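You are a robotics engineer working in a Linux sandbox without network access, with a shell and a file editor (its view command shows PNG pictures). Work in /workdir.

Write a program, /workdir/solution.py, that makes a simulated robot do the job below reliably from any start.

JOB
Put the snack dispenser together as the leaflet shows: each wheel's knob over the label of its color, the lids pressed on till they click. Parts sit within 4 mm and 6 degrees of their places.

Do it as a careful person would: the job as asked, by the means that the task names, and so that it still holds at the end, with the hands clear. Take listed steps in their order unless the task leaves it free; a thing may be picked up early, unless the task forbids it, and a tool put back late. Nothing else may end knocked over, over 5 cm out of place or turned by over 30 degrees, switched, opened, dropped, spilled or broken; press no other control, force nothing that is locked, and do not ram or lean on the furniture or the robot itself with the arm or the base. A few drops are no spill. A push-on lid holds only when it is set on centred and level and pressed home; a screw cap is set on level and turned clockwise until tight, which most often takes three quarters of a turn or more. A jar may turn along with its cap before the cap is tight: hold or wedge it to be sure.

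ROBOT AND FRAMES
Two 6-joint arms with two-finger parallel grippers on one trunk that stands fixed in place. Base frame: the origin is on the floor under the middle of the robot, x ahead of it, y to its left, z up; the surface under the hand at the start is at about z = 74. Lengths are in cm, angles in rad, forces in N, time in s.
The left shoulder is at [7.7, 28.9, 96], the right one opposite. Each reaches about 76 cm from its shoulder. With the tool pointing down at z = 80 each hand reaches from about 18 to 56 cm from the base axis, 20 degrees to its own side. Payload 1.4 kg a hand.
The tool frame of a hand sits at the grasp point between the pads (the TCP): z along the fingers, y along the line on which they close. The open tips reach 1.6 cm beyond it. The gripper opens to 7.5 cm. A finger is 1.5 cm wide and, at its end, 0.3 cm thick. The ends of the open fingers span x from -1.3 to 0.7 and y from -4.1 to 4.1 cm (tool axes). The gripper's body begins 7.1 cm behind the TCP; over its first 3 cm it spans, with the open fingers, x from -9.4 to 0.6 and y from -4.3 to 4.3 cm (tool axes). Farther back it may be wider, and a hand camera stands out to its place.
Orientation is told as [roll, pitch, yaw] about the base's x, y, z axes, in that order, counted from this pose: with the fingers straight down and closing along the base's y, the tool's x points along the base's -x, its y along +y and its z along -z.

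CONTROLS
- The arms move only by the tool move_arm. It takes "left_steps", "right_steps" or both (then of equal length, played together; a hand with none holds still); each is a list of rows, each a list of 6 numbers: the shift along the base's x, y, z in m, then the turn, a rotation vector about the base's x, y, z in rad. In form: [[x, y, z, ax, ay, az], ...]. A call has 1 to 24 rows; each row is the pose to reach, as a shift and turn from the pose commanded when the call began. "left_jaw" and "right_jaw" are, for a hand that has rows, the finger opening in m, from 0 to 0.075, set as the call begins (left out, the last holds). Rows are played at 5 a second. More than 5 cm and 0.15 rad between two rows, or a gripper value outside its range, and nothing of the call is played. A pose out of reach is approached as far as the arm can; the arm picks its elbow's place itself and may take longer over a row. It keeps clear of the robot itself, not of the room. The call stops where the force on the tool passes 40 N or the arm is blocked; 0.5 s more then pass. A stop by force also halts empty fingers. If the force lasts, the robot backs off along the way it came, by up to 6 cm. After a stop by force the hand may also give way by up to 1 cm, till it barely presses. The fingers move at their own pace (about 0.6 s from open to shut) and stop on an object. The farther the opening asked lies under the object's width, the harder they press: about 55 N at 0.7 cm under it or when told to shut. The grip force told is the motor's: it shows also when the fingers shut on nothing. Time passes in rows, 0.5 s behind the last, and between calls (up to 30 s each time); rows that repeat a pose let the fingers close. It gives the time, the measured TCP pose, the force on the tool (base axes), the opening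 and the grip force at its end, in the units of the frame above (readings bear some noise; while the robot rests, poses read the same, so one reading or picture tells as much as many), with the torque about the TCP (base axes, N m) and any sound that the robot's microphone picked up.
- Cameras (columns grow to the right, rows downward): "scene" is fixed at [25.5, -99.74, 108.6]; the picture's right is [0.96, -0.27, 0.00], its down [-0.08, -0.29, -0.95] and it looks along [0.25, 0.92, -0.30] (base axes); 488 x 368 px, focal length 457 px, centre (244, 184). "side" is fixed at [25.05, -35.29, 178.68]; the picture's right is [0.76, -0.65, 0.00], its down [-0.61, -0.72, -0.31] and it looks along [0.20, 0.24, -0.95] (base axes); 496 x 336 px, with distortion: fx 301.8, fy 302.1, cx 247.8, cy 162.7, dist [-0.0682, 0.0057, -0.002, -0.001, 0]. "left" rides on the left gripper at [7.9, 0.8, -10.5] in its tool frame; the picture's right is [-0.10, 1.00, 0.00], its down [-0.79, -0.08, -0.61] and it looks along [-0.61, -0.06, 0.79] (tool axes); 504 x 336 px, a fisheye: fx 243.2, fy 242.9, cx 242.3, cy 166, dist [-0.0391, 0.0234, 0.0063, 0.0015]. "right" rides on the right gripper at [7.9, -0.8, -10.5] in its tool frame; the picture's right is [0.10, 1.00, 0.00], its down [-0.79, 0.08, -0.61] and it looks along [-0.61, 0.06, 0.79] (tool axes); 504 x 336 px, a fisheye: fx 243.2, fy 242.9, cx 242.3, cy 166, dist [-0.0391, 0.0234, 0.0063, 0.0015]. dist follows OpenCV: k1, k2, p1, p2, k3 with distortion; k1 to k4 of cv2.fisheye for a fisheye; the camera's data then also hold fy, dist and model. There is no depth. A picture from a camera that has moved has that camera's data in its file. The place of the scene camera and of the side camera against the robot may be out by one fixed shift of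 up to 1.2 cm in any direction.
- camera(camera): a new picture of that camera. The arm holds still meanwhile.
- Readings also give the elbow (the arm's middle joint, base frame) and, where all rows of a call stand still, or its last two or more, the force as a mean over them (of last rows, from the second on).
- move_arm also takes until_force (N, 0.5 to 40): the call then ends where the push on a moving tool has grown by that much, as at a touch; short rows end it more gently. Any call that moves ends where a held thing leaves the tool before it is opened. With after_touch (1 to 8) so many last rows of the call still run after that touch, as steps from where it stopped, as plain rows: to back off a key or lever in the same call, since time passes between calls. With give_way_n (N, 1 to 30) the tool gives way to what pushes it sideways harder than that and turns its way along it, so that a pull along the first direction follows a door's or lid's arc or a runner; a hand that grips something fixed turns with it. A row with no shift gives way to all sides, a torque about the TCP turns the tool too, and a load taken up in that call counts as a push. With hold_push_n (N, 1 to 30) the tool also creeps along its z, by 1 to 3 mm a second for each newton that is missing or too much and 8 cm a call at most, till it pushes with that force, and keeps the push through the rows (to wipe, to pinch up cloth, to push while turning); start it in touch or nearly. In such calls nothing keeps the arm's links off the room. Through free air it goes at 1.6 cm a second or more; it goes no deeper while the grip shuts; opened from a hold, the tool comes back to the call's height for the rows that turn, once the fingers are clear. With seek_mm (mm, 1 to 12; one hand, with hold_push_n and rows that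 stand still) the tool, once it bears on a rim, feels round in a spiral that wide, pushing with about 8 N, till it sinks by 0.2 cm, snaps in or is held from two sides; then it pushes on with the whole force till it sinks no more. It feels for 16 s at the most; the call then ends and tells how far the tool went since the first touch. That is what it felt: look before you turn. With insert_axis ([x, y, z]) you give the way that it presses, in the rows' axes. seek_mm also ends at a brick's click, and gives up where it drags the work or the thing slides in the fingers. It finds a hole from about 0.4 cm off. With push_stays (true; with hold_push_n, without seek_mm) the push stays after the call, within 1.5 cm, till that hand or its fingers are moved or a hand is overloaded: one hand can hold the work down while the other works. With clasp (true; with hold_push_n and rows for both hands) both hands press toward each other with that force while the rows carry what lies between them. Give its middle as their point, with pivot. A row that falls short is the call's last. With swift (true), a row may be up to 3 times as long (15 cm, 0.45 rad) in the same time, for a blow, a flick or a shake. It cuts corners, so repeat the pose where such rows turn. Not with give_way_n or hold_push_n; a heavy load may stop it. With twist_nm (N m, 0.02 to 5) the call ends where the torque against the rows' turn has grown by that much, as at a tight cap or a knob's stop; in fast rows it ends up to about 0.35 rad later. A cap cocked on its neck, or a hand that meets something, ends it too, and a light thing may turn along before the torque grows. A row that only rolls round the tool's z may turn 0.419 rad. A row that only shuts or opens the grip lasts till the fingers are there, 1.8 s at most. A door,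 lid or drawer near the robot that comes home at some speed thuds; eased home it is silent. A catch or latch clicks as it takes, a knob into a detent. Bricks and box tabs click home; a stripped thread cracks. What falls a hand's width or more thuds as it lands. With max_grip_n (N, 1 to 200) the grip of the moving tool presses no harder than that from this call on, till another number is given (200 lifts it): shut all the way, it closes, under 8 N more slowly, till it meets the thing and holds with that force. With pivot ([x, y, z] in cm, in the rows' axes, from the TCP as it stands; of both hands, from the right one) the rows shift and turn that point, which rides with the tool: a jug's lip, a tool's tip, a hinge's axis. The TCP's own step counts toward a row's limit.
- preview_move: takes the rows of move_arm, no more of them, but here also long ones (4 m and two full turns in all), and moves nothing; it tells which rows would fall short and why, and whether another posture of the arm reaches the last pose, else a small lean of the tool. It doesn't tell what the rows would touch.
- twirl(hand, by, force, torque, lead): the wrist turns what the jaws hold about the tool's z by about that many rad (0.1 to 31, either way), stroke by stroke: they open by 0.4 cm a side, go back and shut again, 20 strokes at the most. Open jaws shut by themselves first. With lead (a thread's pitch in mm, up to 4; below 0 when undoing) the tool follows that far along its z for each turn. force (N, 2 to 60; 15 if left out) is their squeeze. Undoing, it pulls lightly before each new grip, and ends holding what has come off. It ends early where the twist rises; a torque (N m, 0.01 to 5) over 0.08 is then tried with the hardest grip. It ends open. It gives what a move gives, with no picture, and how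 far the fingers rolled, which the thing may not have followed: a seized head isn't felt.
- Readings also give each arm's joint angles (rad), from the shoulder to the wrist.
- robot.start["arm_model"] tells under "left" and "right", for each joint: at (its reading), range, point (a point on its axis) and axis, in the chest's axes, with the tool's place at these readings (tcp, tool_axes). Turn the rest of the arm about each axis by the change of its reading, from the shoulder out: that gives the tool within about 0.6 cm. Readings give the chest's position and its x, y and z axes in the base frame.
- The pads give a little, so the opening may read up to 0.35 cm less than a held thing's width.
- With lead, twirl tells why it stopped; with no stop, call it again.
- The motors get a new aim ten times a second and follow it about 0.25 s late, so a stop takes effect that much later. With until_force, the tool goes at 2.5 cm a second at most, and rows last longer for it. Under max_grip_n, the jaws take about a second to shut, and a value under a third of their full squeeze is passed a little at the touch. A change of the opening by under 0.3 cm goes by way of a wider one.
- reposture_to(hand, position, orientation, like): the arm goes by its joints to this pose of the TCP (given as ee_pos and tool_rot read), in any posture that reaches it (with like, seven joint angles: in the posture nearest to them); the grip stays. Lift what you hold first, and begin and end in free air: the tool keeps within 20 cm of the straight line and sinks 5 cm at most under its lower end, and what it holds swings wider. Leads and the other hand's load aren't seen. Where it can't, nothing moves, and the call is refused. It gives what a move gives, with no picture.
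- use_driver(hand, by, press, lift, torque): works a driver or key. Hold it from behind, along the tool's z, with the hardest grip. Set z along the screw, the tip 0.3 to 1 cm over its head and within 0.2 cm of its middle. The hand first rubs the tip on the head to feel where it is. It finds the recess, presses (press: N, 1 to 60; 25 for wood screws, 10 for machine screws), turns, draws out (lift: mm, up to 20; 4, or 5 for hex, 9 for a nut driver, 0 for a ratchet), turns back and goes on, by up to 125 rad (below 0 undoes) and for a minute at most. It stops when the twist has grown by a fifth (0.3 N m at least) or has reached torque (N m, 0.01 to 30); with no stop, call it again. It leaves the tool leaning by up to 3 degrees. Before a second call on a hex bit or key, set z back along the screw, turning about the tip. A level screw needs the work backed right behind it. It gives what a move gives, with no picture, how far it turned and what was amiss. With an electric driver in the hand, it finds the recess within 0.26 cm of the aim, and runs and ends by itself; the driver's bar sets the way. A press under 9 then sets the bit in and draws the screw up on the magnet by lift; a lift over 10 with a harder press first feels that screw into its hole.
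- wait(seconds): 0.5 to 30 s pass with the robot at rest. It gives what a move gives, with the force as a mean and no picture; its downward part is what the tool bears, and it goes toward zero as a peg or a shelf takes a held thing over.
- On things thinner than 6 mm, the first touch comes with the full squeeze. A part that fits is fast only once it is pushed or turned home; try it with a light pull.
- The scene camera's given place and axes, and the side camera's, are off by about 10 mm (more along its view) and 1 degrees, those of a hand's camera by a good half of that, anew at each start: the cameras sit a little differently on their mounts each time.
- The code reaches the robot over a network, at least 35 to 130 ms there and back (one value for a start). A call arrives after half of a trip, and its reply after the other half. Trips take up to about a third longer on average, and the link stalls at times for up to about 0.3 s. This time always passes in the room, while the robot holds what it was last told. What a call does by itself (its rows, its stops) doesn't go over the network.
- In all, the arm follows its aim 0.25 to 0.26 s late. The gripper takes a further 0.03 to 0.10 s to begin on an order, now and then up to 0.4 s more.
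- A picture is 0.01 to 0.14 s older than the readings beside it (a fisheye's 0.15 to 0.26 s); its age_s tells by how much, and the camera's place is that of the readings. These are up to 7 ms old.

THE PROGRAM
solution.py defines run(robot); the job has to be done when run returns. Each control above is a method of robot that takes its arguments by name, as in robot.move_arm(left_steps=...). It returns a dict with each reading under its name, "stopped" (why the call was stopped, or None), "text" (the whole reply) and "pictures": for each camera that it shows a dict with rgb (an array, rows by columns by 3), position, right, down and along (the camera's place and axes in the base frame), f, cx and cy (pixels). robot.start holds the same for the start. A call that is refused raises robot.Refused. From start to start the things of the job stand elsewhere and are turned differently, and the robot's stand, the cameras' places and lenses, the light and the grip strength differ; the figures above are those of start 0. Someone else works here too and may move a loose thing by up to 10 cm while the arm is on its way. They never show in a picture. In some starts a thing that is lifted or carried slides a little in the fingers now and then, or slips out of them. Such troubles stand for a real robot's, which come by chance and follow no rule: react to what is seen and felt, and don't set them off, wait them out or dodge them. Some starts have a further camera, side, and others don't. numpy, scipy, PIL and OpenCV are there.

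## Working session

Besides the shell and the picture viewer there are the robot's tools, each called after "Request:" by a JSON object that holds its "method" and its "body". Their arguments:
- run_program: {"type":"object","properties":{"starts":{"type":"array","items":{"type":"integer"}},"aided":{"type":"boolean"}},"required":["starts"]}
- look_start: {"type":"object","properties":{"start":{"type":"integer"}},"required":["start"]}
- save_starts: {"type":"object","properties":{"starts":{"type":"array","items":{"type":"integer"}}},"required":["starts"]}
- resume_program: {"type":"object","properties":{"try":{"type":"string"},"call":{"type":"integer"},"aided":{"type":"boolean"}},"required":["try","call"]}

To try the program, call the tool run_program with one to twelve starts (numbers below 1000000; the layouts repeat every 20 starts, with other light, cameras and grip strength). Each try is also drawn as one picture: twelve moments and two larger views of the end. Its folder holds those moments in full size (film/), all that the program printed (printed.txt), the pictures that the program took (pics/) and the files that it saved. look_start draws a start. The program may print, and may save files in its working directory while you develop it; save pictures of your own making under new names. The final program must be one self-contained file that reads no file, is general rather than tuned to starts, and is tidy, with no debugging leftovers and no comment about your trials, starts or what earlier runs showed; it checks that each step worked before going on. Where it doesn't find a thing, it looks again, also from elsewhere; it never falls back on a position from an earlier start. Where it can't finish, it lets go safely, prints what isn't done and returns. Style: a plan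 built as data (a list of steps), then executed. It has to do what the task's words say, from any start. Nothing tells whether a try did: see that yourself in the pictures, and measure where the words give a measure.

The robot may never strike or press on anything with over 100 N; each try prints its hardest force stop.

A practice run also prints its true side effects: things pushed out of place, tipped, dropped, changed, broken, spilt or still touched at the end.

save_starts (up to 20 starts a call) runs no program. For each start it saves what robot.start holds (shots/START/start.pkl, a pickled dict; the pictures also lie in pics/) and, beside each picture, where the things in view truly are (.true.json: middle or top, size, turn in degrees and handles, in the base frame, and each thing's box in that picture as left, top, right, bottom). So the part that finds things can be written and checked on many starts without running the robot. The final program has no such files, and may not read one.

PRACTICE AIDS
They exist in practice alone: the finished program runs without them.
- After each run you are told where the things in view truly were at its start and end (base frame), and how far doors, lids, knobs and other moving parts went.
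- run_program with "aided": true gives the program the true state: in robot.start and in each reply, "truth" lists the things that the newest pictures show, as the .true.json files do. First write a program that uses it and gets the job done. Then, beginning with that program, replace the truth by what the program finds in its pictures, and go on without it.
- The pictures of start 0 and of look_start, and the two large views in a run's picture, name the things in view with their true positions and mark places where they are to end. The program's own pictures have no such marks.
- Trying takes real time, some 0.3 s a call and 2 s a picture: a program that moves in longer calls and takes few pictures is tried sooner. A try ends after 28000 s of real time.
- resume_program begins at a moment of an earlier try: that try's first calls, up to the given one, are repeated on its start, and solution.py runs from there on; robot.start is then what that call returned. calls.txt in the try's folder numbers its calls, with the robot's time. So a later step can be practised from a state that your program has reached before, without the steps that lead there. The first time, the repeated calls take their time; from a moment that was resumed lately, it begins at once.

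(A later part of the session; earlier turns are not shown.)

```bash
cd /workdir/dev; cat src/5_plan.py
```

```text
# -------------------------------------------------------------------- grasps

Grasp = namedtuple('Grasp', 'T width opening cost')


class Obstacles:
    """Boxes, from (boxes, pose) pairs."""

    def __init__(self, bodies):
        self.boxes = [(T[:3, :3], T[:3, :3] @ box.mean(1) + T[:3, 3], (box[:, 1] - box[:, 0]) / 2)
                      for boxes, T in bodies for box in np.asarray(boxes, float)]

    def clearance(self, centres, radii, most=4.0):
        """The least gap, up to `most`, for each set of balls."""
        gaps = np.full(centres.shape[:2], float(most))
        radii = np.broadcast_to(radii, gaps.shape)
        x, y, z = np.ascontiguousarray(centres.transpose(2, 0, 1))
        for R, middle, half in self.boxes:
            reach = abs(R) @ half + most
            near = np.nonzero((z - radii < middle[2] + reach[2]) & (abs(x - middle[0]) - radii < reach[0])
                              & (abs(y - middle[1]) - radii < reach[1]))
            out = abs((centres[near] - middle) @ R) - half
            distance = norm(np.maximum(out, 0)) + np.minimum(out.max(-1), 0)
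            gaps[near] = np.minimum(gaps[near], distance - radii[near])
        return gaps.min(1)


def way_out(T, distance):
    """Tool poses drawn back from a grasp, a little steeper than along the fingers."""
    return shifted(T, distance * unit(0.3 * UP - T[..., :3, 2]))


def grasp(point, heading, tilt, width, floor=0.0, cost=0.0, margin=1.6, roll=0):
    """The tool's pose on a part, drawn back until the open fingertips are above `floor`."""
    opening = min(7.5, width + margin)
    T = pose(ry(roll * DEG)) @ tool_pose(point, heading * DEG, tilt * DEG)
    tips = place(T, list(product((-0.7, 0.7), both(opening / 2 + 0.3), (1.6,))))
    T = shifted(T, T[:3, 2] * max(0, floor - tips[:, 2].min()) / T[2, 2])
    return Grasp(T, width, opening, cost + ((tilt - 15) / 45) ** 2 + (roll / 30) ** 2)


def clear_of(kind, grasps):
    """The grasps in which the open hand keeps off the part itself."""
    part = Obstacles([(SHAPES[kind].boxes, pose())])

    def clearance(g):
        balls = hand_balls(round(g.opening, 1))
        tools = np.array([way_out(g.T, distance) for distance in (0, 1.2, 2.5)])
        return part.clearance(place(tools, balls[:, :3]), balls[:, 3]).min()
    return [g for g in grasps if clearance(g) > 0.1]


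def fallen_grasps(kind, rest, points, width, cost, tilts=range(-15, 61, 15), margin=1.6):
    """From above, across a part that lies in one of its rests. The points are given as it lies."""
    grasps = [grasp(point, heading, tilt, width, 0.35, cost + k / 2, margin)
              for (k, point), heading, tilt in product(enumerate(points), (0, 180), tilts)]
    return clear_of(kind, [g._replace(T=inv(RESTS[kind][rest]) @ g.T) for g in grasps])


def wheel_grasps(kind, paddles, span):
    """By the knob; or, only to bring it nearer, across the paddles or by one of them."""
    floor = 0.3 - RESTS[kind][0][2, 3]
    knob, others = [], []
    for heading, tilt in product((-90, 90), (-30, -20, -10, 0, 15, 30, 37, 44)):
        ahead = tool_pose((0, 0, 0), heading * DEG, tilt * DEG)[:3, 2]
        point = (0, -3.35 if heading > 0 else -3.15, 0) - 0.8 * ahead
        knob += [grasp(point, heading, tilt, 2.5, floor, 0, 1.2, roll) for roll in (-25, -12, 0, 12, 25)]
    for heading, tilt in product((-90, 90), (0, 15, 30, 45)):
        ahead = tool_pose((0, 0, 0), heading * DEG, tilt * DEG)[:3, 2]
        others.append(grasp((0, 0.9, 0.3), heading, tilt, span, floor, 3))
        others += [grasp((0, 0.9, 1.15) - 1.6 * ahead, heading, tilt, 0.2, floor, 4, 1.2, roll)
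                   for roll in both(180 / paddles)]
    return clear_of(kind, knob) + others


def canister_grasps():
    """Across the canister or by one of its end walls; if it lies, also by the spout."""
    across = [grasp(rz(heading * DEG) @ [-2.0 * np.sign(tilt) * (abs(tilt) > 50), 0, 9], heading, tilt, 5.86)
              for heading in (0, 180) for tilt in range(-70, 81, 10)]
    wall = [grasp(rz(heading * DEG) @ [0.5 * (tilt > 50), side * 4.07, 10.4 + 0.5 * (tilt > 50)],
                  heading, tilt, 0.3, cost=2, margin=2)
            for heading, tilt, side in product((90, 270), (0, 15, 30, 45, 55, 62, 69), (-1, 1))]
    mouth = [grasp(rz(heading * DEG) @ [1.2, side * 4.07, 11.1], heading, tilt, 0.3, cost=2, margin=2)
             for heading, tilt, side in product((90, 270), (-25, -35, -45, -55), (-1, 1))]
    return (clear_of('canister', across + wall + mouth) + fallen_grasps('canister', 1, [(1, 0, 7), (-2, 0, 7)], 5.84, 2)
            + fallen_grasps('canister', 2, [(-6.3, 0, 4.4), (-6.7, 0, 4.4)], 4.9, 6, (40, 50, 60)))


def leg_grasps():
    standing = [grasp((0, 0, 7), heading, tilt, 2.0, margin=2) for heading, tilt in product(AROUND, range(10, 51, 10))]
    points = [(x, 0, 1.2) for x in (1.3, -0.2, 2.8, -1.7, -3.2)]
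    return standing + fallen_grasps('leg', 1, points, 2.0, 1) + fallen_grasps('leg', 1, points, 2.0, 6, margin=0.8)


def chute_grasps():
    standing = [grasp((0, 0, 7.2), heading, tilt, 5.6 if heading % 180 else 5.2, cost=0 if heading % 180 else 0.5)
                for heading, tilt in product((0, 90, 180, 270), range(-60, 81, 10))]
    points = [(1.5, 0, 4), (-1, 0, 4)]
    lying = fallen_grasps('chute', 1, points, 5.2, 2) + fallen_grasps('chute', 2, points, 5.6, 2)
    return clear_of('chute', standing) + lying


def bridge_grasps():
    """Across the middle; or, only to bring it clear, nearer an end or by a rail."""
    middle = [grasp((0, 0, 1.2), heading, tilt, 5.6, 0.3) for heading, tilt in product((0, 180), range(-20, 41, 10))]
    holds = [((x, 0, 1.2), 5.6) for x in (-8, -4, 4, 8)]
    holds += [((x, y, 1.2), 0.95) for x, y in product(both(CHUTE_X), both(2.33))]
    others = [grasp(point, heading, tilt, width, 0.3, 3 + abs(point[0]))
              for (point, width), heading, tilt in product(holds, (0, 180), (-15, 0, 15, 30))]
    return clear_of('bridge', middle) + others


AROUND = range(0, 360, 15)
GRASPS = {
    'foot': clear_of('foot', [grasp((x, 0, 3.3), heading, tilt, 3.1, 2.1)
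                              for x, heading, tilt in product(both(SOCKET_X), AROUND, (0, 15, 30, 45))]),
    'leg': leg_grasps(),
    'bridge': bridge_grasps(),
    'chute': chute_grasps(),
    'canister': canister_grasps(),
    'lid': [grasp((0, 0, 2.4), heading, tilt, 2.1, 1.25) for heading, tilt in product(AROUND, (0, 10, 20, 30, 40))],
    'orange': wheel_grasps('orange', 4, 3.2),
    'green': wheel_grasps('green', 6, 4.2),
}
PUSHES = [grasp(0.9 * UP - 1.6 * tool_pose(UP, heading * DEG, tilt * DEG)[:3, 2], heading, tilt, 0, 0.5, margin=0.1)
          for heading, tilt in product(AROUND[::2], (0, 20, 40, 60))]

# Where the parts go in the foot's frame, how deep they go into what, and the turns that look the same.
Seat = namedtuple('Seat', 'x y z depth into turns')
HALF_TURN = [pose(), pose(rz(np.pi))]
WHEEL_SEAT = Seat(CHUTE_X, -0.87, 14.5, 5.7, 'chute', [pose()])
SEATS = {'leg': Seat(SOCKET_X, 0, 1.6, 2.2, 'foot', [pose(rz(a * DEG)) for a in AROUND]),
         'bridge': Seat(0, 0, 10.1, 2.0, 'leg', HALF_TURN),
         'chute': Seat(CHUTE_X, 0, 9.3, 2.4, 'bridge', HALF_TURN),
         'orange': WHEEL_SEAT, 'green': WHEEL_SEAT,
         'canister': Seat(CHUTE_X, 0, 16.85, 1.25, 'chute', HALF_TURN),
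         'lid': Seat(CHUTE_X, 0, 27.45, 0.65, 'canister', HALF_TURN)}
HOVER, LIFT, BACK_OFF = 1.8, 3.5, 5.0


def swing(end, turn, run):
    """A drag of the foot by one socket. Its far end only follows, so the grip need not turn it."""
    far = np.array([-13.0 * end, 0, 0])
    path = [pose(rz(t * turn), far + t * run * np.sinc(t * turn / 2 / np.pi) * rz(t * turn / 2)[:, 0]) @ pose(p=-far)
            for t in np.linspace(0, 1, 9)]
    return Swing(end, np.array(path), 0.5 + abs(run) / 30 + abs(turn) / 3)


Swing = namedtuple('Swing', 'end path cost')
SWINGS = [swing(end, turn * DEG, run) for end, turn, run in product((-1, 1), range(-70, 71, 10), range(-12, 13, 3))
          if turn or run]


def seat_pose(kind, side):
    seat = SEATS[kind]
    return pose(p=(side * seat.x, seat.y, seat.z))


CORNER_FIRST = [(-0.3, 0.5, 9, 0), (-0.3, 0, 9, 0), (-0.3, -0.55, 9, 0), (0.3, -0.6, 9, 0), (0.3, -0.7, 7, 3),
                (0.3, -0.78, 5, -3), (0.3, -0.85, 3, 3), (0.3, -0.9, 1.5, -3), (0.2, -1, 0, 0), (0.1, -1.3, 0, 0),
                (0, -1.65, 0, 0)]


@lru_cache
def ways_in(kind, side):
    """Lists of poses, in the seat's frame, that lead a part home.

    The canister's spout fits closely: one corner dips in and feels for the chute's corner, then it rocks upright.
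    """
    depth = SEATS[kind].depth
    if kind != 'canister':
        heights = np.r_[depth + np.array([0.8, 0.5, 0.2]), np.linspace(depth - 0.35, 0.2, 1 + int(depth + 0.4)), -0.4]
        return np.array([[pose(p=height * UP) for height in heights]])
    ways = []
    for toward in np.array([(side, -1, 0), (side, 1, 0)]):
        corner, hinge = toward * [2.45, 2.23, 0], np.cross(UP, toward)
        ways.append([pose(rz(yaw * DEG) @ rot(hinge * lean * DEG), corner + ahead * toward + (depth + up) * UP)
                     @ pose(p=-corner) for ahead, up, lean, yaw in CORNER_FIRST])
    return np.array(ways)


def on_table(rest, x, y, yaw):
    return pose(rz(yaw), (x, y, TABLE)) @ rest


# ---------------------------------------------------------- room for the arm

STAND = [[(-40, 15), both(45), (0, 90)], [(-40, 7), both(23), (0, 150)],
         [(-40, 14.5), (23, 37), (0, 104)], [(-40, 14.5), (-37, -23), (0, 104)]]
JOINT_REACH = np.array([45, 45, 35, 22, 20, 12])

# Balls that fill the forearm: their shares of the elbow and the two wrist joints, and their radii.
LINK_BALLS = np.array([[1, 0, 0, 5], [0.7, 0.3, 0, 4], [0.4, 0.6, 0, 4], [0, 1, 0, 4.5], [0, 0.5, 0.5, 4],
                       [0, 0, 1, 4]])


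def arm_balls(hand, q, T, opening):
    balls = hand_balls(round(opening, 1))
    links = LINK_BALLS[:, :3] @ skeleton(hand, q)
    return np.concatenate([place(T, balls[:, :3]), links], -2), np.r_[balls[:, 3], LINK_BALLS[:, 3]]


def over_table(centres, radii):
    return (centres[..., 2] - radii).min(1) - TABLE


def strain(q):
    """Grows toward the ends of the joints' ranges, and as the elbow straightens."""
    spare = np.minimum(q - JOINT_LOW, JOINT_HIGH - q).min(-1)
    bend = q[..., 2] + KINK
    return np.where((spare > 0.05) & (bend > 0.25), 0.01 / spare.clip(0.05) ** 2 + 0.1 / bend.clip(0.25) ** 3, np.inf)


class Planner:
    def __init__(self, world):
        self.world = world
        self.rng = np.random.default_rng(0)
        self.failures = Counter()

    def bodies(self, *but):
        return self.world.bodies(*but) + [(SHAPES[trace.kind].boxes, trace.T) for trace in self.world.traces]

    def costs(self, hand, grasps, T, rise, others, mates=(), only=True):
        """For each grasp, the cost of holding a part at T and `rise` above it, and of coming or going empty.

        The hand may pass close to the part's mates, and keeps farther from the others.
        """
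        cost = np.full(len(grasps), np.inf)
        index = np.flatnonzero(np.broadcast_to(only, len(grasps)))
        if not len(index):
            return cost
        tools = T @ np.array([grasps[k].T for k in index])
        stages = np.stack([tools, shifted(tools, rise / 2 * UP), shifted(tools, rise * UP)]
                          + [way_out(tools, share * BACK_OFF) for share in (0.25, 0.6, 1)], 1)
        q = self.world.joints(hand, stages)
        effort = strain(q).max(1)
        openings = np.where(np.isfinite(effort), [grasps[k].opening for k in index], 0)
        for opening in np.unique(openings[openings > 0]):
            k = openings == opening
            centres, radii = arm_balls(hand, q[k], stages[k], opening)
            centres, radii = centres.reshape(k.sum(), -1, 3), np.tile(radii, 6)
            wide = Obstacles(list(others) + [(STAND, pose())]).clearance(centres, radii, 2.5)
            tight = np.minimum(Obstacles(mates).clearance(centres, radii, 1.0), over_table(centres, radii))
            nearness = 0.3 / wide.clip(0.25) + 0.3 / wide.clip(0.25) ** 2 + 0.1 / tight.clip(0.12)
            cost[index[k]] = np.where((wide > 0.25) & (tight > 0.12), effort[k] + nearness, np.inf)
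        return cost

    def pick_costs(self, hand, thing, T=None, only=True, others=None, without=()):
        """The cost of each grasp for lifting a thing, where it is or at T, among the things that are there or others.

        Only as a last resort does the hand pass close to what is built, for a thing that has fallen there.
        """
        grasps, here = GRASPS[thing.kind], self.world.where(thing)
        costs = self.costs(hand, grasps, here if T is None else T, LIFT,
                           self.bodies(thing, *without) if others is None else others, only=only)
        if T is None and others is None:
            built = [part for part in self.world.things if part.side is not None or part.kind == 'foot']
            mates = [(part.shape.boxes, self.world.where(part)) for part in built]
            close = self.costs(hand, grasps, here, LIFT, self.bodies(thing, *without, *built), mates, only)
            costs = np.minimum(costs, close + 6)
        return costs + [g.cost / 2 + self.failures[hand, id(g)] for g in grasps]

    def entry_costs(self, hand, kind, side, T, grips):
        """For each of a part's ways into its seat at T, and each grip, the arm's strain."""
        return strain(self.world.joints(hand, T @ ways_in(kind, side)[:, ::3, None] @ grips)).max(1)

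    def seat_costs(self, hand, kind, side, F, grasps, others, mates):
        """For each grasp, the least cost of seating a part with the foot at F, and the turn that gives it."""
        seat, T, grips = SEATS[kind], F @ seat_pose(kind, side), np.array([g.T for g in grasps])
        table = []
        for turn in seat.turns:
            entry = self.entry_costs(hand, kind, side, T, turn @ grips).min(0)
            table.append(entry / 4 + self.costs(hand, grasps, T @ turn, seat.depth + HOVER, others, mates, entry < 4))
        return np.min(table, 0) + [g.cost / 2 for g in grasps], np.argmin(table, 0)

    def spots(self, thing, avoid, count):
        """Free places on the table for a thing, upright or as it lies now."""
        up = self.world.where(thing)[2, :3]
        rests = RESTS[thing.kind]
        rests = [rests[0], max(rests, key=lambda rest: abs(rest[2, :3] @ up))]
        draws = self.rng.uniform([24, -50, -np.pi], [56, 50, np.pi], (20 * count, 3))
        poses = np.array([on_table(rests[k % 3 // 2], *draw) for k, draw in enumerate(draws)])
        skins = place(poses, thing.shape.skin)
        free = (self.world.inland(skins).min(1) > 2.5) & (skins[..., 0] < 62).all(1)
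        free[free] = Obstacles(self.bodies(thing) + list(avoid)).clearance(skins[free], 0) > 1.8
        return poses[free][:count]

    def vantage(self, hand, point, across):
        """A tool pose, with room round it, from which the hand's camera sees the point, best across a given line."""
        world = self.world
        mount = world.arms[hand].camera.T[:3, 3]
        toward = np.arctan2(*(point - shoulder(hand))[1::-1])
        tools, costs = [], []
        for distance, slope, swing, aside in product((26, 32, 38, 45), (15, 30, 45, 60), range(-90, 91, 15),
                                                     (-25, 0, 25)):
            heading = toward + swing * DEG
            T = tool_pose((0, 0, 0), heading + aside * DEG, (72 - slope) * DEG)
            tools.append(shifted(T, point - distance * rz(heading) @ ry(slope * DEG)[:, 0] - T[:3, :3] @ mount))
            costs.append(distance / 8 + abs(slope - 35) / 30 + abs(aside) / 60 + self.rng.uniform(0, 0.5)
                         + 5 * (rz(heading)[:, 0] @ unit(across * [1, 1, 0])) ** 2)
        tools = np.array(tools)
        q = world.joints(hand, tools)
        costs = np.where(np.isfinite(strain(q)), costs + strain(q), np.inf)
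        usable = np.flatnonzero(np.isfinite(costs) & (self.risk(hand, tools) == 0))
        usable = usable[self.room(hand, 3.0, 7.0)(q[usable]) > 6] if len(usable) else usable
        if not len(usable):
            return None
        ring = point + np.array(list(product(both(3.5), both(3.5), both(2))))
        other = [(hand_solid(7.5), world.tool(OTHER[hand]))]
        eyes = place(tools[usable], [mount])
        hiding = np.array([hidden(ring, eye[0], other).mean() for eye in eyes])
        sights = point + unit(eyes - point) * np.arange(6, 20, 1.5)[:, None]
        hiding += 1 - Obstacles(self.bodies()).clearance(sights, 0, 3).clip(0) / 3
        return tools[usable[np.argmin(costs[usable] + 4 * hiding)]]

    def roomy(self, hand, T):
        """The tool pose, or one a little back from it, if the hand has room there."""
        tools = np.array([shifted(T, step) for step in ([0, 0, 0], [-3, 0, 5], [-5, 0, 9])])
        q = self.world.joints(hand, tools)
        gaps = Obstacles(self.bodies()).clearance(*arm_balls(hand, q, tools, 3.0), 5)
        return next(iter(tools[np.isfinite(strain(q)) & (gaps > 4)]), None)

    def room(self, hand, opening, most=4.0):
        """A function that gives the arm's clearance, with what it holds, for rows of joint angles."""
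        world, other = self.world, OTHER[hand]
        held = world.held(hand)
        centres, radii = arm_balls(other, world.joints(other, world.tool(other)), world.tool(other), 7.5)
        cubes = [np.c_[c - r, c + r] for c, r in zip(centres, radii) if r > 2]
        cubes.append(world.tool(other)[:3, 3, None] + both(4))
        obstacles = Obstacles(self.bodies(held) + [(STAND + cubes, pose())])
        load = place(held.T, held.shape.skin) if held else np.zeros((0, 3))

        def clearance(q):
            tools = world.tool_at(hand, q)
            centres, radii = arm_balls(hand, q, tools, opening)
            centres, radii = np.concatenate([centres, place(tools, load)], 1), np.r_[radii, np.zeros(len(load))]
            return np.minimum(obstacles.clearance(centres, radii, most), over_table(centres, radii))
        return clearance

    def gap_at(self, hand, T):
        """The arm's clearance with the tool at T; below zero if it cannot go there."""
        q = self.world.joints(hand, T)
        return self.room(hand, self.world.widths[hand])(q[None])[0] if np.isfinite(strain(q)) else -1.0

    def risk(self, hand, tools):
        """Grows as a load goes high, over things or near the table's edge, or a hand low while parts are missing."""
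        world, held = self.world, self.world.held(hand)
        risk = np.maximum(TABLE + 18 - tools[:, 2, 3], 0) * bool(world.missing())
        if held:
            middle = place(tools @ held.T, [held.shape.middle])[:, 0]
            below = np.vstack([place(world.where(t), t.shape.body) for t in world.things if t is not held])
            apart = norm(middle[:, None, :2] - below[::3, :2]).min(1) - np.ptp(held.shape.body, axis=0).max() / 2
            risk += (middle[:, 2] - TABLE) / 10 + (12 - world.inland(middle)).clip(0) / 2 + (4 - apart).clip(0, 6) / 3
        return risk

    def route(self, hand, start, goal, opening):
        """Joint angles from start to goal, one set a row, spaced closer where there is little room."""
        clearance = self.room(hand, opening)
        ends = np.array([start, goal])
        spots, tight = forward(hand, ends)[:, :3, 3], clearance(ends)
        for wanted in (2.5, 1.6, 1.0):
            def free(a, b):
                q = np.linspace(a, b, 2 + int(norm((b - a) * JOINT_REACH) / 1.5))
                away = norm(forward(hand, q)[:, None, :3, 3] - spots)
                needed = (np.minimum(tight - 0.2, 0.7 * tight) + wanted / 20 * away).min(1)
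                return (clearance(q) > np.minimum(needed, wanted)).all()
            corners = [start, goal] if free(start, goal) else self.grow(hand, ends, free)
            if corners:
                short = corners[:1]
                while short[-1] is not corners[-1]:
                    later = corners[1 + [corner is short[-1] for corner in corners].index(True):]
                    short.append(next((c for c in later[:0:-1] if free(short[-1], c)), later[0]))
                return self.paced(hand, self.eased(hand, short, free), clearance)
        raise Trouble('no free way for the %s arm' % hand)

    def grow(self, hand, ends, free):
        """Grows paths from both ends, mostly upward, till two of them can be joined."""
        trees = [[[end]] for end in ends]
        for k in range(500):
            mine, other = trees[k % 2], trees[1 - k % 2]
            path = mine[self.rng.integers(len(mine))]
            step = self.rng.uniform([-1, -0.7, 0], [0.4, 0.7, 1.3]) * self.rng.uniform(2, 14)
            q = path[-1] + (ends[1 - k % 2] - path[-1]) * self.rng.choice([0, 0, 0.2, 0.5])
            q = inverse(hand, shifted(forward(hand, q), step))
            q = np.clip(q, JOINT_LOW + [0.1, 0.1, 0.33, 0.1, 0.1, 0.1], JOINT_HIGH - 0.1)
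            if len(path) < 5 and free(path[-1], q):
                mine.append(path + [q])
                for meeting in sorted(other, key=lambda p: norm((p[-1] - q) * JOINT_REACH))[:2]:
                    if free(q, meeting[-1]):
                        return (mine[-1] + meeting[::-1])[::-1 if k % 2 else 1]
        return None

    def eased(self, hand, corners, free):
        """Bends a free path toward less risk."""
        def cost(*path):
            q = np.vstack([np.linspace(a, b, 8) for a, b in zip(path, path[1:])])
            risk = self.risk(hand, self.world.tool_at(hand, q))
            return norm(np.diff(q, axis=0) * JOINT_REACH) @ (1 + (risk[1:] + risk[:-1]) / 2)

        if not (self.world.held(hand) or self.world.missing()):
            return corners
        path = corners[:1] + [q for a, b in zip(corners, corners[1:]) for q in np.linspace(a, b, 4)[1:]]
        for k in self.rng.integers(1, len(path) - 1, 40 * len(path)):
            before, here, after = path[k - 1:k + 2]
            q = here + ((before + after) / 2 - here) * self.rng.choice([0, 0.3, 0.7])
            q = inverse(hand, shifted(forward(hand, q), self.rng.normal(0, 2, 3)))
            if (np.isfinite(strain(q)) and cost(before, q, after) < cost(before, here, after) - 0.3
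                    and free(before, q) and free(q, after)):
                path[k] = q
        return path

    def paced(self, hand, corners, clearance):
        rows = []
        for a, b in zip(corners, corners[1:]):
            q = np.linspace(a, b, 40)
            tools = forward(hand, q)
            steps = np.array([gap(T, before) for T, before in zip(tools[1:], tools)])
            pace = np.clip(clearance(q[1:]), 1, 2.6 if self.world.held(hand) else 4) / 4
            time = np.r_[0, np.cumsum(np.maximum(norm(steps[:, :3]) / 4, norm(steps[:, 3:]) / 0.13) / pace + 1e-6)]
            marks = np.linspace(0, time[-1], 2 + int(time[-1]))[1:]
            rows += [a + (b - a) * share for share in np.interp(marks, time, np.linspace(0, 1, 40))] + [b]
        return np.array(rows)
```

```bash
cd /workdir/dev; cat src/6_move.py; cat fake.py; cat all.sh
```

```text
# -------------------------------------------------------------------- motion

def line(T, step, shift, turn):
    """Poses from T along a twist, no farther apart than the shift and the turn."""
    count = 1 + int(max(norm(step[:3]) / shift, norm(step[3:]) / turn))
    return [twist(T, step * (k + 1) / count) for k in range(count)]


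class Mover:
    """Moves the arms to true poses and keeps the world model up to date."""

    def __init__(self, robot):
        self.robot, self.reply = robot, robot.start
        self.world = World(robot.start)
        self.planner = Planner(self.world)
        self.aims = {hand: self.reading(hand) for hand in SIDE}
        self.sounds = []

    def reading(self, hand):
        return read_pose(self.reply, hand)

    def play(self, hand, aims, jaw=None, **options):
        """Plays poses as the arm reads them. Tells whether all were played."""
        if jaw is not None:
            options[hand + '_jaw'] = jaw / 100
        aims = [T for before, aim in zip([self.aims[hand], *aims], aims)
                for T in line(before, gap(aim, before), 4.8, 0.145)]
        for first in range(0, len(aims), 24):
            part = aims[first:first + 24]
            options[hand + '_steps'] = [(gap(T, self.aims[hand]) * [0.01, 0.01, 0.01, 1, 1, 1]).tolist() for T in part]
            try:
                self.reply = self.robot.move_arm(**options)
            except self.robot.Refused as refusal:
                raise Trouble('a move was refused: %s' % refusal)
            self.world.read(self.reply)
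            self.sounds += [text for text in self.reply['text'].splitlines() if text.startswith('heard')]
            cut_short = self.reply['stopped'] or 'out of reach' in self.reply['text']
            self.aims[hand] = self.reading(hand) if cut_short else part[-1]
            if cut_short:
                if 'left the tool' in self.reply['text']:
                    self.lose(hand)
                return False
        return True

    def lose(self, hand):
        """Notes that the load is gone, and lifts the hand off where it may have landed."""
        thing = self.world.held(hand)
        if thing:
            above = shifted(self.world.tool(hand), LIFT * UP)
            roomy = self.planner.gap_at(hand, above) > 0
            self.world.forget(thing)
            if roomy:
                self.slide(hand, above)
            raise Trouble('the %s is no longer in the hand' % NAMES[thing.kind])

    def reaches(self, hand, T):
        q = self.world.joints(hand, T)
        return ((q > JOINT_LOW) & (q < JOINT_HIGH)).all()

    def joints_for(self, hand, T):
        if not self.reaches(hand, T):
            raise Trouble('a place is out of the %s arm\'s reach' % hand)
        return self.world.joints(hand, T)

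    def aim_for(self, hand, T):
        return forward(hand, self.joints_for(hand, T))

    def travel(self, hand, T, jaw=None):
        """Goes to T by a free way, and sets the fingers on the way where they have room."""
        for _ in range(3):
            start, goal = inverse(hand, self.reading(hand)), self.joints_for(hand, T)
            openings = [self.world.widths[hand]] + [jaw] * (jaw is not None)
            self.aims[hand] = self.reading(hand) if self.hang(hand) > 0.4 else self.aims[hand]
            rows = self.planner.route(hand, start, goal, max(openings))
            room = np.min([self.planner.room(hand, opening, 2.0)(np.r_[[start], rows[:-1]]) for opening in openings], 0)
            split = np.argmax(room.clip(max=2)) if np.ptp(openings) > 0.3 else 0
            aims = forward(hand, rows)
            if self.play(hand, aims[:split]) and self.play(hand, aims[split:], jaw):
                return
            if 'force' in str(self.reply['stopped']):
                break
        raise Trouble('the %s arm was stopped on its way' % hand)

    def hang(self, hand):
        return norm(gap(self.aims[hand], self.reading(hand))[:3])

    def shift(self, hand, step, pace=1.0, **options):
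        """Moves the aim by a twist, in a straight line."""
        return self.play(hand, line(self.aims[hand], step, pace, 0.08), **options)

    def slide(self, hand, T, pace=1.0, **options):
        """Goes straight to T, making up for how far the arm now hangs off its aim."""
        return self.shift(hand, gap(self.aim_for(hand, T), self.reading(hand)), pace, **options)

    def back_off(self, hand):
        """Draws the hand back, less far where the arm's reach ends."""
        ends = [way_out(self.world.tool(hand), share * BACK_OFF) for share in (1, 0.8, 0.6)]
        self.slide(hand, next((T for T in ends if self.reaches(hand, T)), ends[-1]), 0.7)

    def settle(self, hand, T, point=(0, 0, 0), upright=1.0):
        """Corrects the aim till the tool rests at T; `point` is where, in the tool's frame, that matters most."""
        for gain in (0.7, 0.6, 0.5, 0.5, 0.4):
            tool = self.world.tool(hand)
            error = (place(T, [point]) - place(tool, [point]))[0] * [1, 1, upright]
            if norm(error) < 0.09 and norm(gap(T, tool)[3:]) < 0.7 * DEG:
                return
            self.shift(hand, gain * gap(self.aim_for(hand, T), self.reading(hand)) * [1, 1, upright, 1, 1, 1])

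    def creep(self, hand, poses, point):
        """Goes down through near poses, making up part of the lag at each, till the point is held up."""
        for before, T in zip(poses, poses[1:]):
            last = self.aim_for(hand, before)
            self.shift(hand, gap(self.aim_for(hand, T), last) + 0.6 * gap(last, self.reading(hand)), 0.3)
            if (place(self.world.tool(hand), [point]) - place(T, [point]))[0, 2] > 0.65:
                return

    def jaw(self, hand, opening, **options):
        self.play(hand, [self.aims[hand]] * 4, opening, **options)
        return self.reply[hand + '_width']

    def picture(self, hand):
        self.play(hand, [self.aims[hand]])
        return View(self.robot.camera(camera=hand)['pictures'][hand])
exec(open('/workdir/dev/lib.py').read())
import json
def truth_of(s):
    out={}
    for f in glob.glob(f'/workdir/shots/{s}/pics/*.true.json'):
        d=json.load(open(f)); d=d if isinstance(d,list) else d['things']
        for t in d: out[(t['name'],tuple(t['centre']))]=t
    return list(out.values())
class Fake:
    class Refused(Exception): pass
    def __init__(s,k):
        s.start=pickle.load(open(f'/workdir/shots/{k}/start.pkl','rb')); s.r=dict(s.start); s.T={h:read_pose(s.r,h) for h in SIDE}; s.rows=0; s.b=None; s.w=0
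    def move_arm(s,**a):
        r=dict(s.r,stopped=None,text='heard: snap')
        for h in SIDE:
            if h+'_steps' in a:
                st=np.array(a[h+'_steps']); s.rows+=len(st)+3
                d=np.diff(np.vstack([np.zeros(6),st]),axis=0); assert norm(d[:,:3]).max()<.05
                Rs=Rotation.from_rotvec(np.vstack([np.zeros(3),st[:,3:]])); assert (Rs[1:]*Rs[:-1].inv()).magnitude().max()<.15
                s.T[h]=T=twist(s.T[h],st[-1]*[100,100,100,1,1,1]); r[h+'_ee_pos']=T[:3,3]; r[h+'_tool_rot']=Rotation.from_matrix(T[:3,:3]@DOWN).as_euler('xyz')
                if h+'_jaw' in a: r[h+'_width']=a[h+'_jaw']*100 or s.w
        s.r=r; return r
class Dry(Builder):
    def look(s,hand,*a,**k): return list(s.world.things)
    def survey(s):
        for h in SIDE: s.park(h)
        if not s.handled:
            for hand in SIDE:
                n=0
                for stand in OVERVIEW:
                    T=s.planner.roomy(hand,mirrored(hand,*stand))
                    if T is not None: s.travel(hand,T,3.0); n+=1
                s.park(hand)
                if n<len(OVERVIEW): s.note.append(f'(over{n})')
    def inspect(s): pass
    def grip(s,h,t,g):
        s.robot.w=g.width; s.note.append(f"{t.kind[:3]}{h[0].upper()}{np.degrees(np.arccos(-(s.world.where(t)@g.T)[2,2])):.0f}{'p' if g.width<1 else 'x' if g.cost>3 else ''}"); super().grip(h,t,g)
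    def set_down(s,h,T): s.note[-1]+='>T'+'L'*int(T[2,2]<.9); super().set_down(h,T)
    def rest(s,h,T):
        t=s.world.held(h); super().rest(h,T)
        if t.kind=='foot': s.note[-1]+=f'>({t.T[0,3]:.0f},{t.T[1,3]:.0f},{yaw_of(t.T)/DEG:.0f})'
    def watch(s,*a,**k):
        ok=super().watch(*a,**k)
        if not ok: s.note[-1]+='(nowatch)'
        return ok
def setup(k):
    R=Fake(k); s=Dry(R); W=s.world; s.note=[]
    for n,T in true_world(truth_of(k)): W.put(n,T,variances((.1,.1,.01),(.1,.1,.7)))
    P=np.vstack([place(t.T,t.shape.skin) for t in W.things]); x0=min(33,P[:,0].min()-1.5); ym=(P[:,1].min()+P[:,1].max())/2
    W.table=np.array([[-1,0,x0],[1,0,-x0-70],[0,1,-ym-61],[0,-1,ym-61.]])
    W.put('leaflet',pose(rz(-np.pi/2),(max(P[:,0].max()+8,76),ym,TABLE)),variances(1,1))
    o=1 if k%2 else -1; s.labels={'orange':o,'green':-o}; s.note.append(f'e{x0:.0f}')
    return s
def dry(k,s=None):
    t0=time.time(); s=s or setup(k)
    global print; p=print; print=lambda *a:s.note.append('<<'+' '.join(map(str,a))+'>>')
    try: left=execute(s,[Step(x.goal,getattr(type(s),x.action.__name__),x.arguments) for x in PLAN]); s.withdraw()
    finally: print=p
    print(k,'UNDONE' if left else 'ok',f'{time.time()-t0:.0f}s sim{s.robot.rows/5:.0f}',' '.join(s.note),flush=True); return s
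if sys.argv[0].endswith('fake.py'):
    for k in sys.argv[1:]: dry(int(k))
#!/bin/bash
cd /workdir; export OMP_NUM_THREADS=1 OPENBLAS_NUM_THREADS=1; (timeout 560 python3 dev/t6.py 0 1 2 3 4 5 6 7 8 9 > /tmp/f0.txt 2>&1 &  timeout 560 python3 dev/t6.py 10 11 12 13 14 15 16 17 18 19 > /tmp/f1.txt 2>&1; wait); cat /tmp/f0.txt /tmp/f1.txt | cut -c1-330
```

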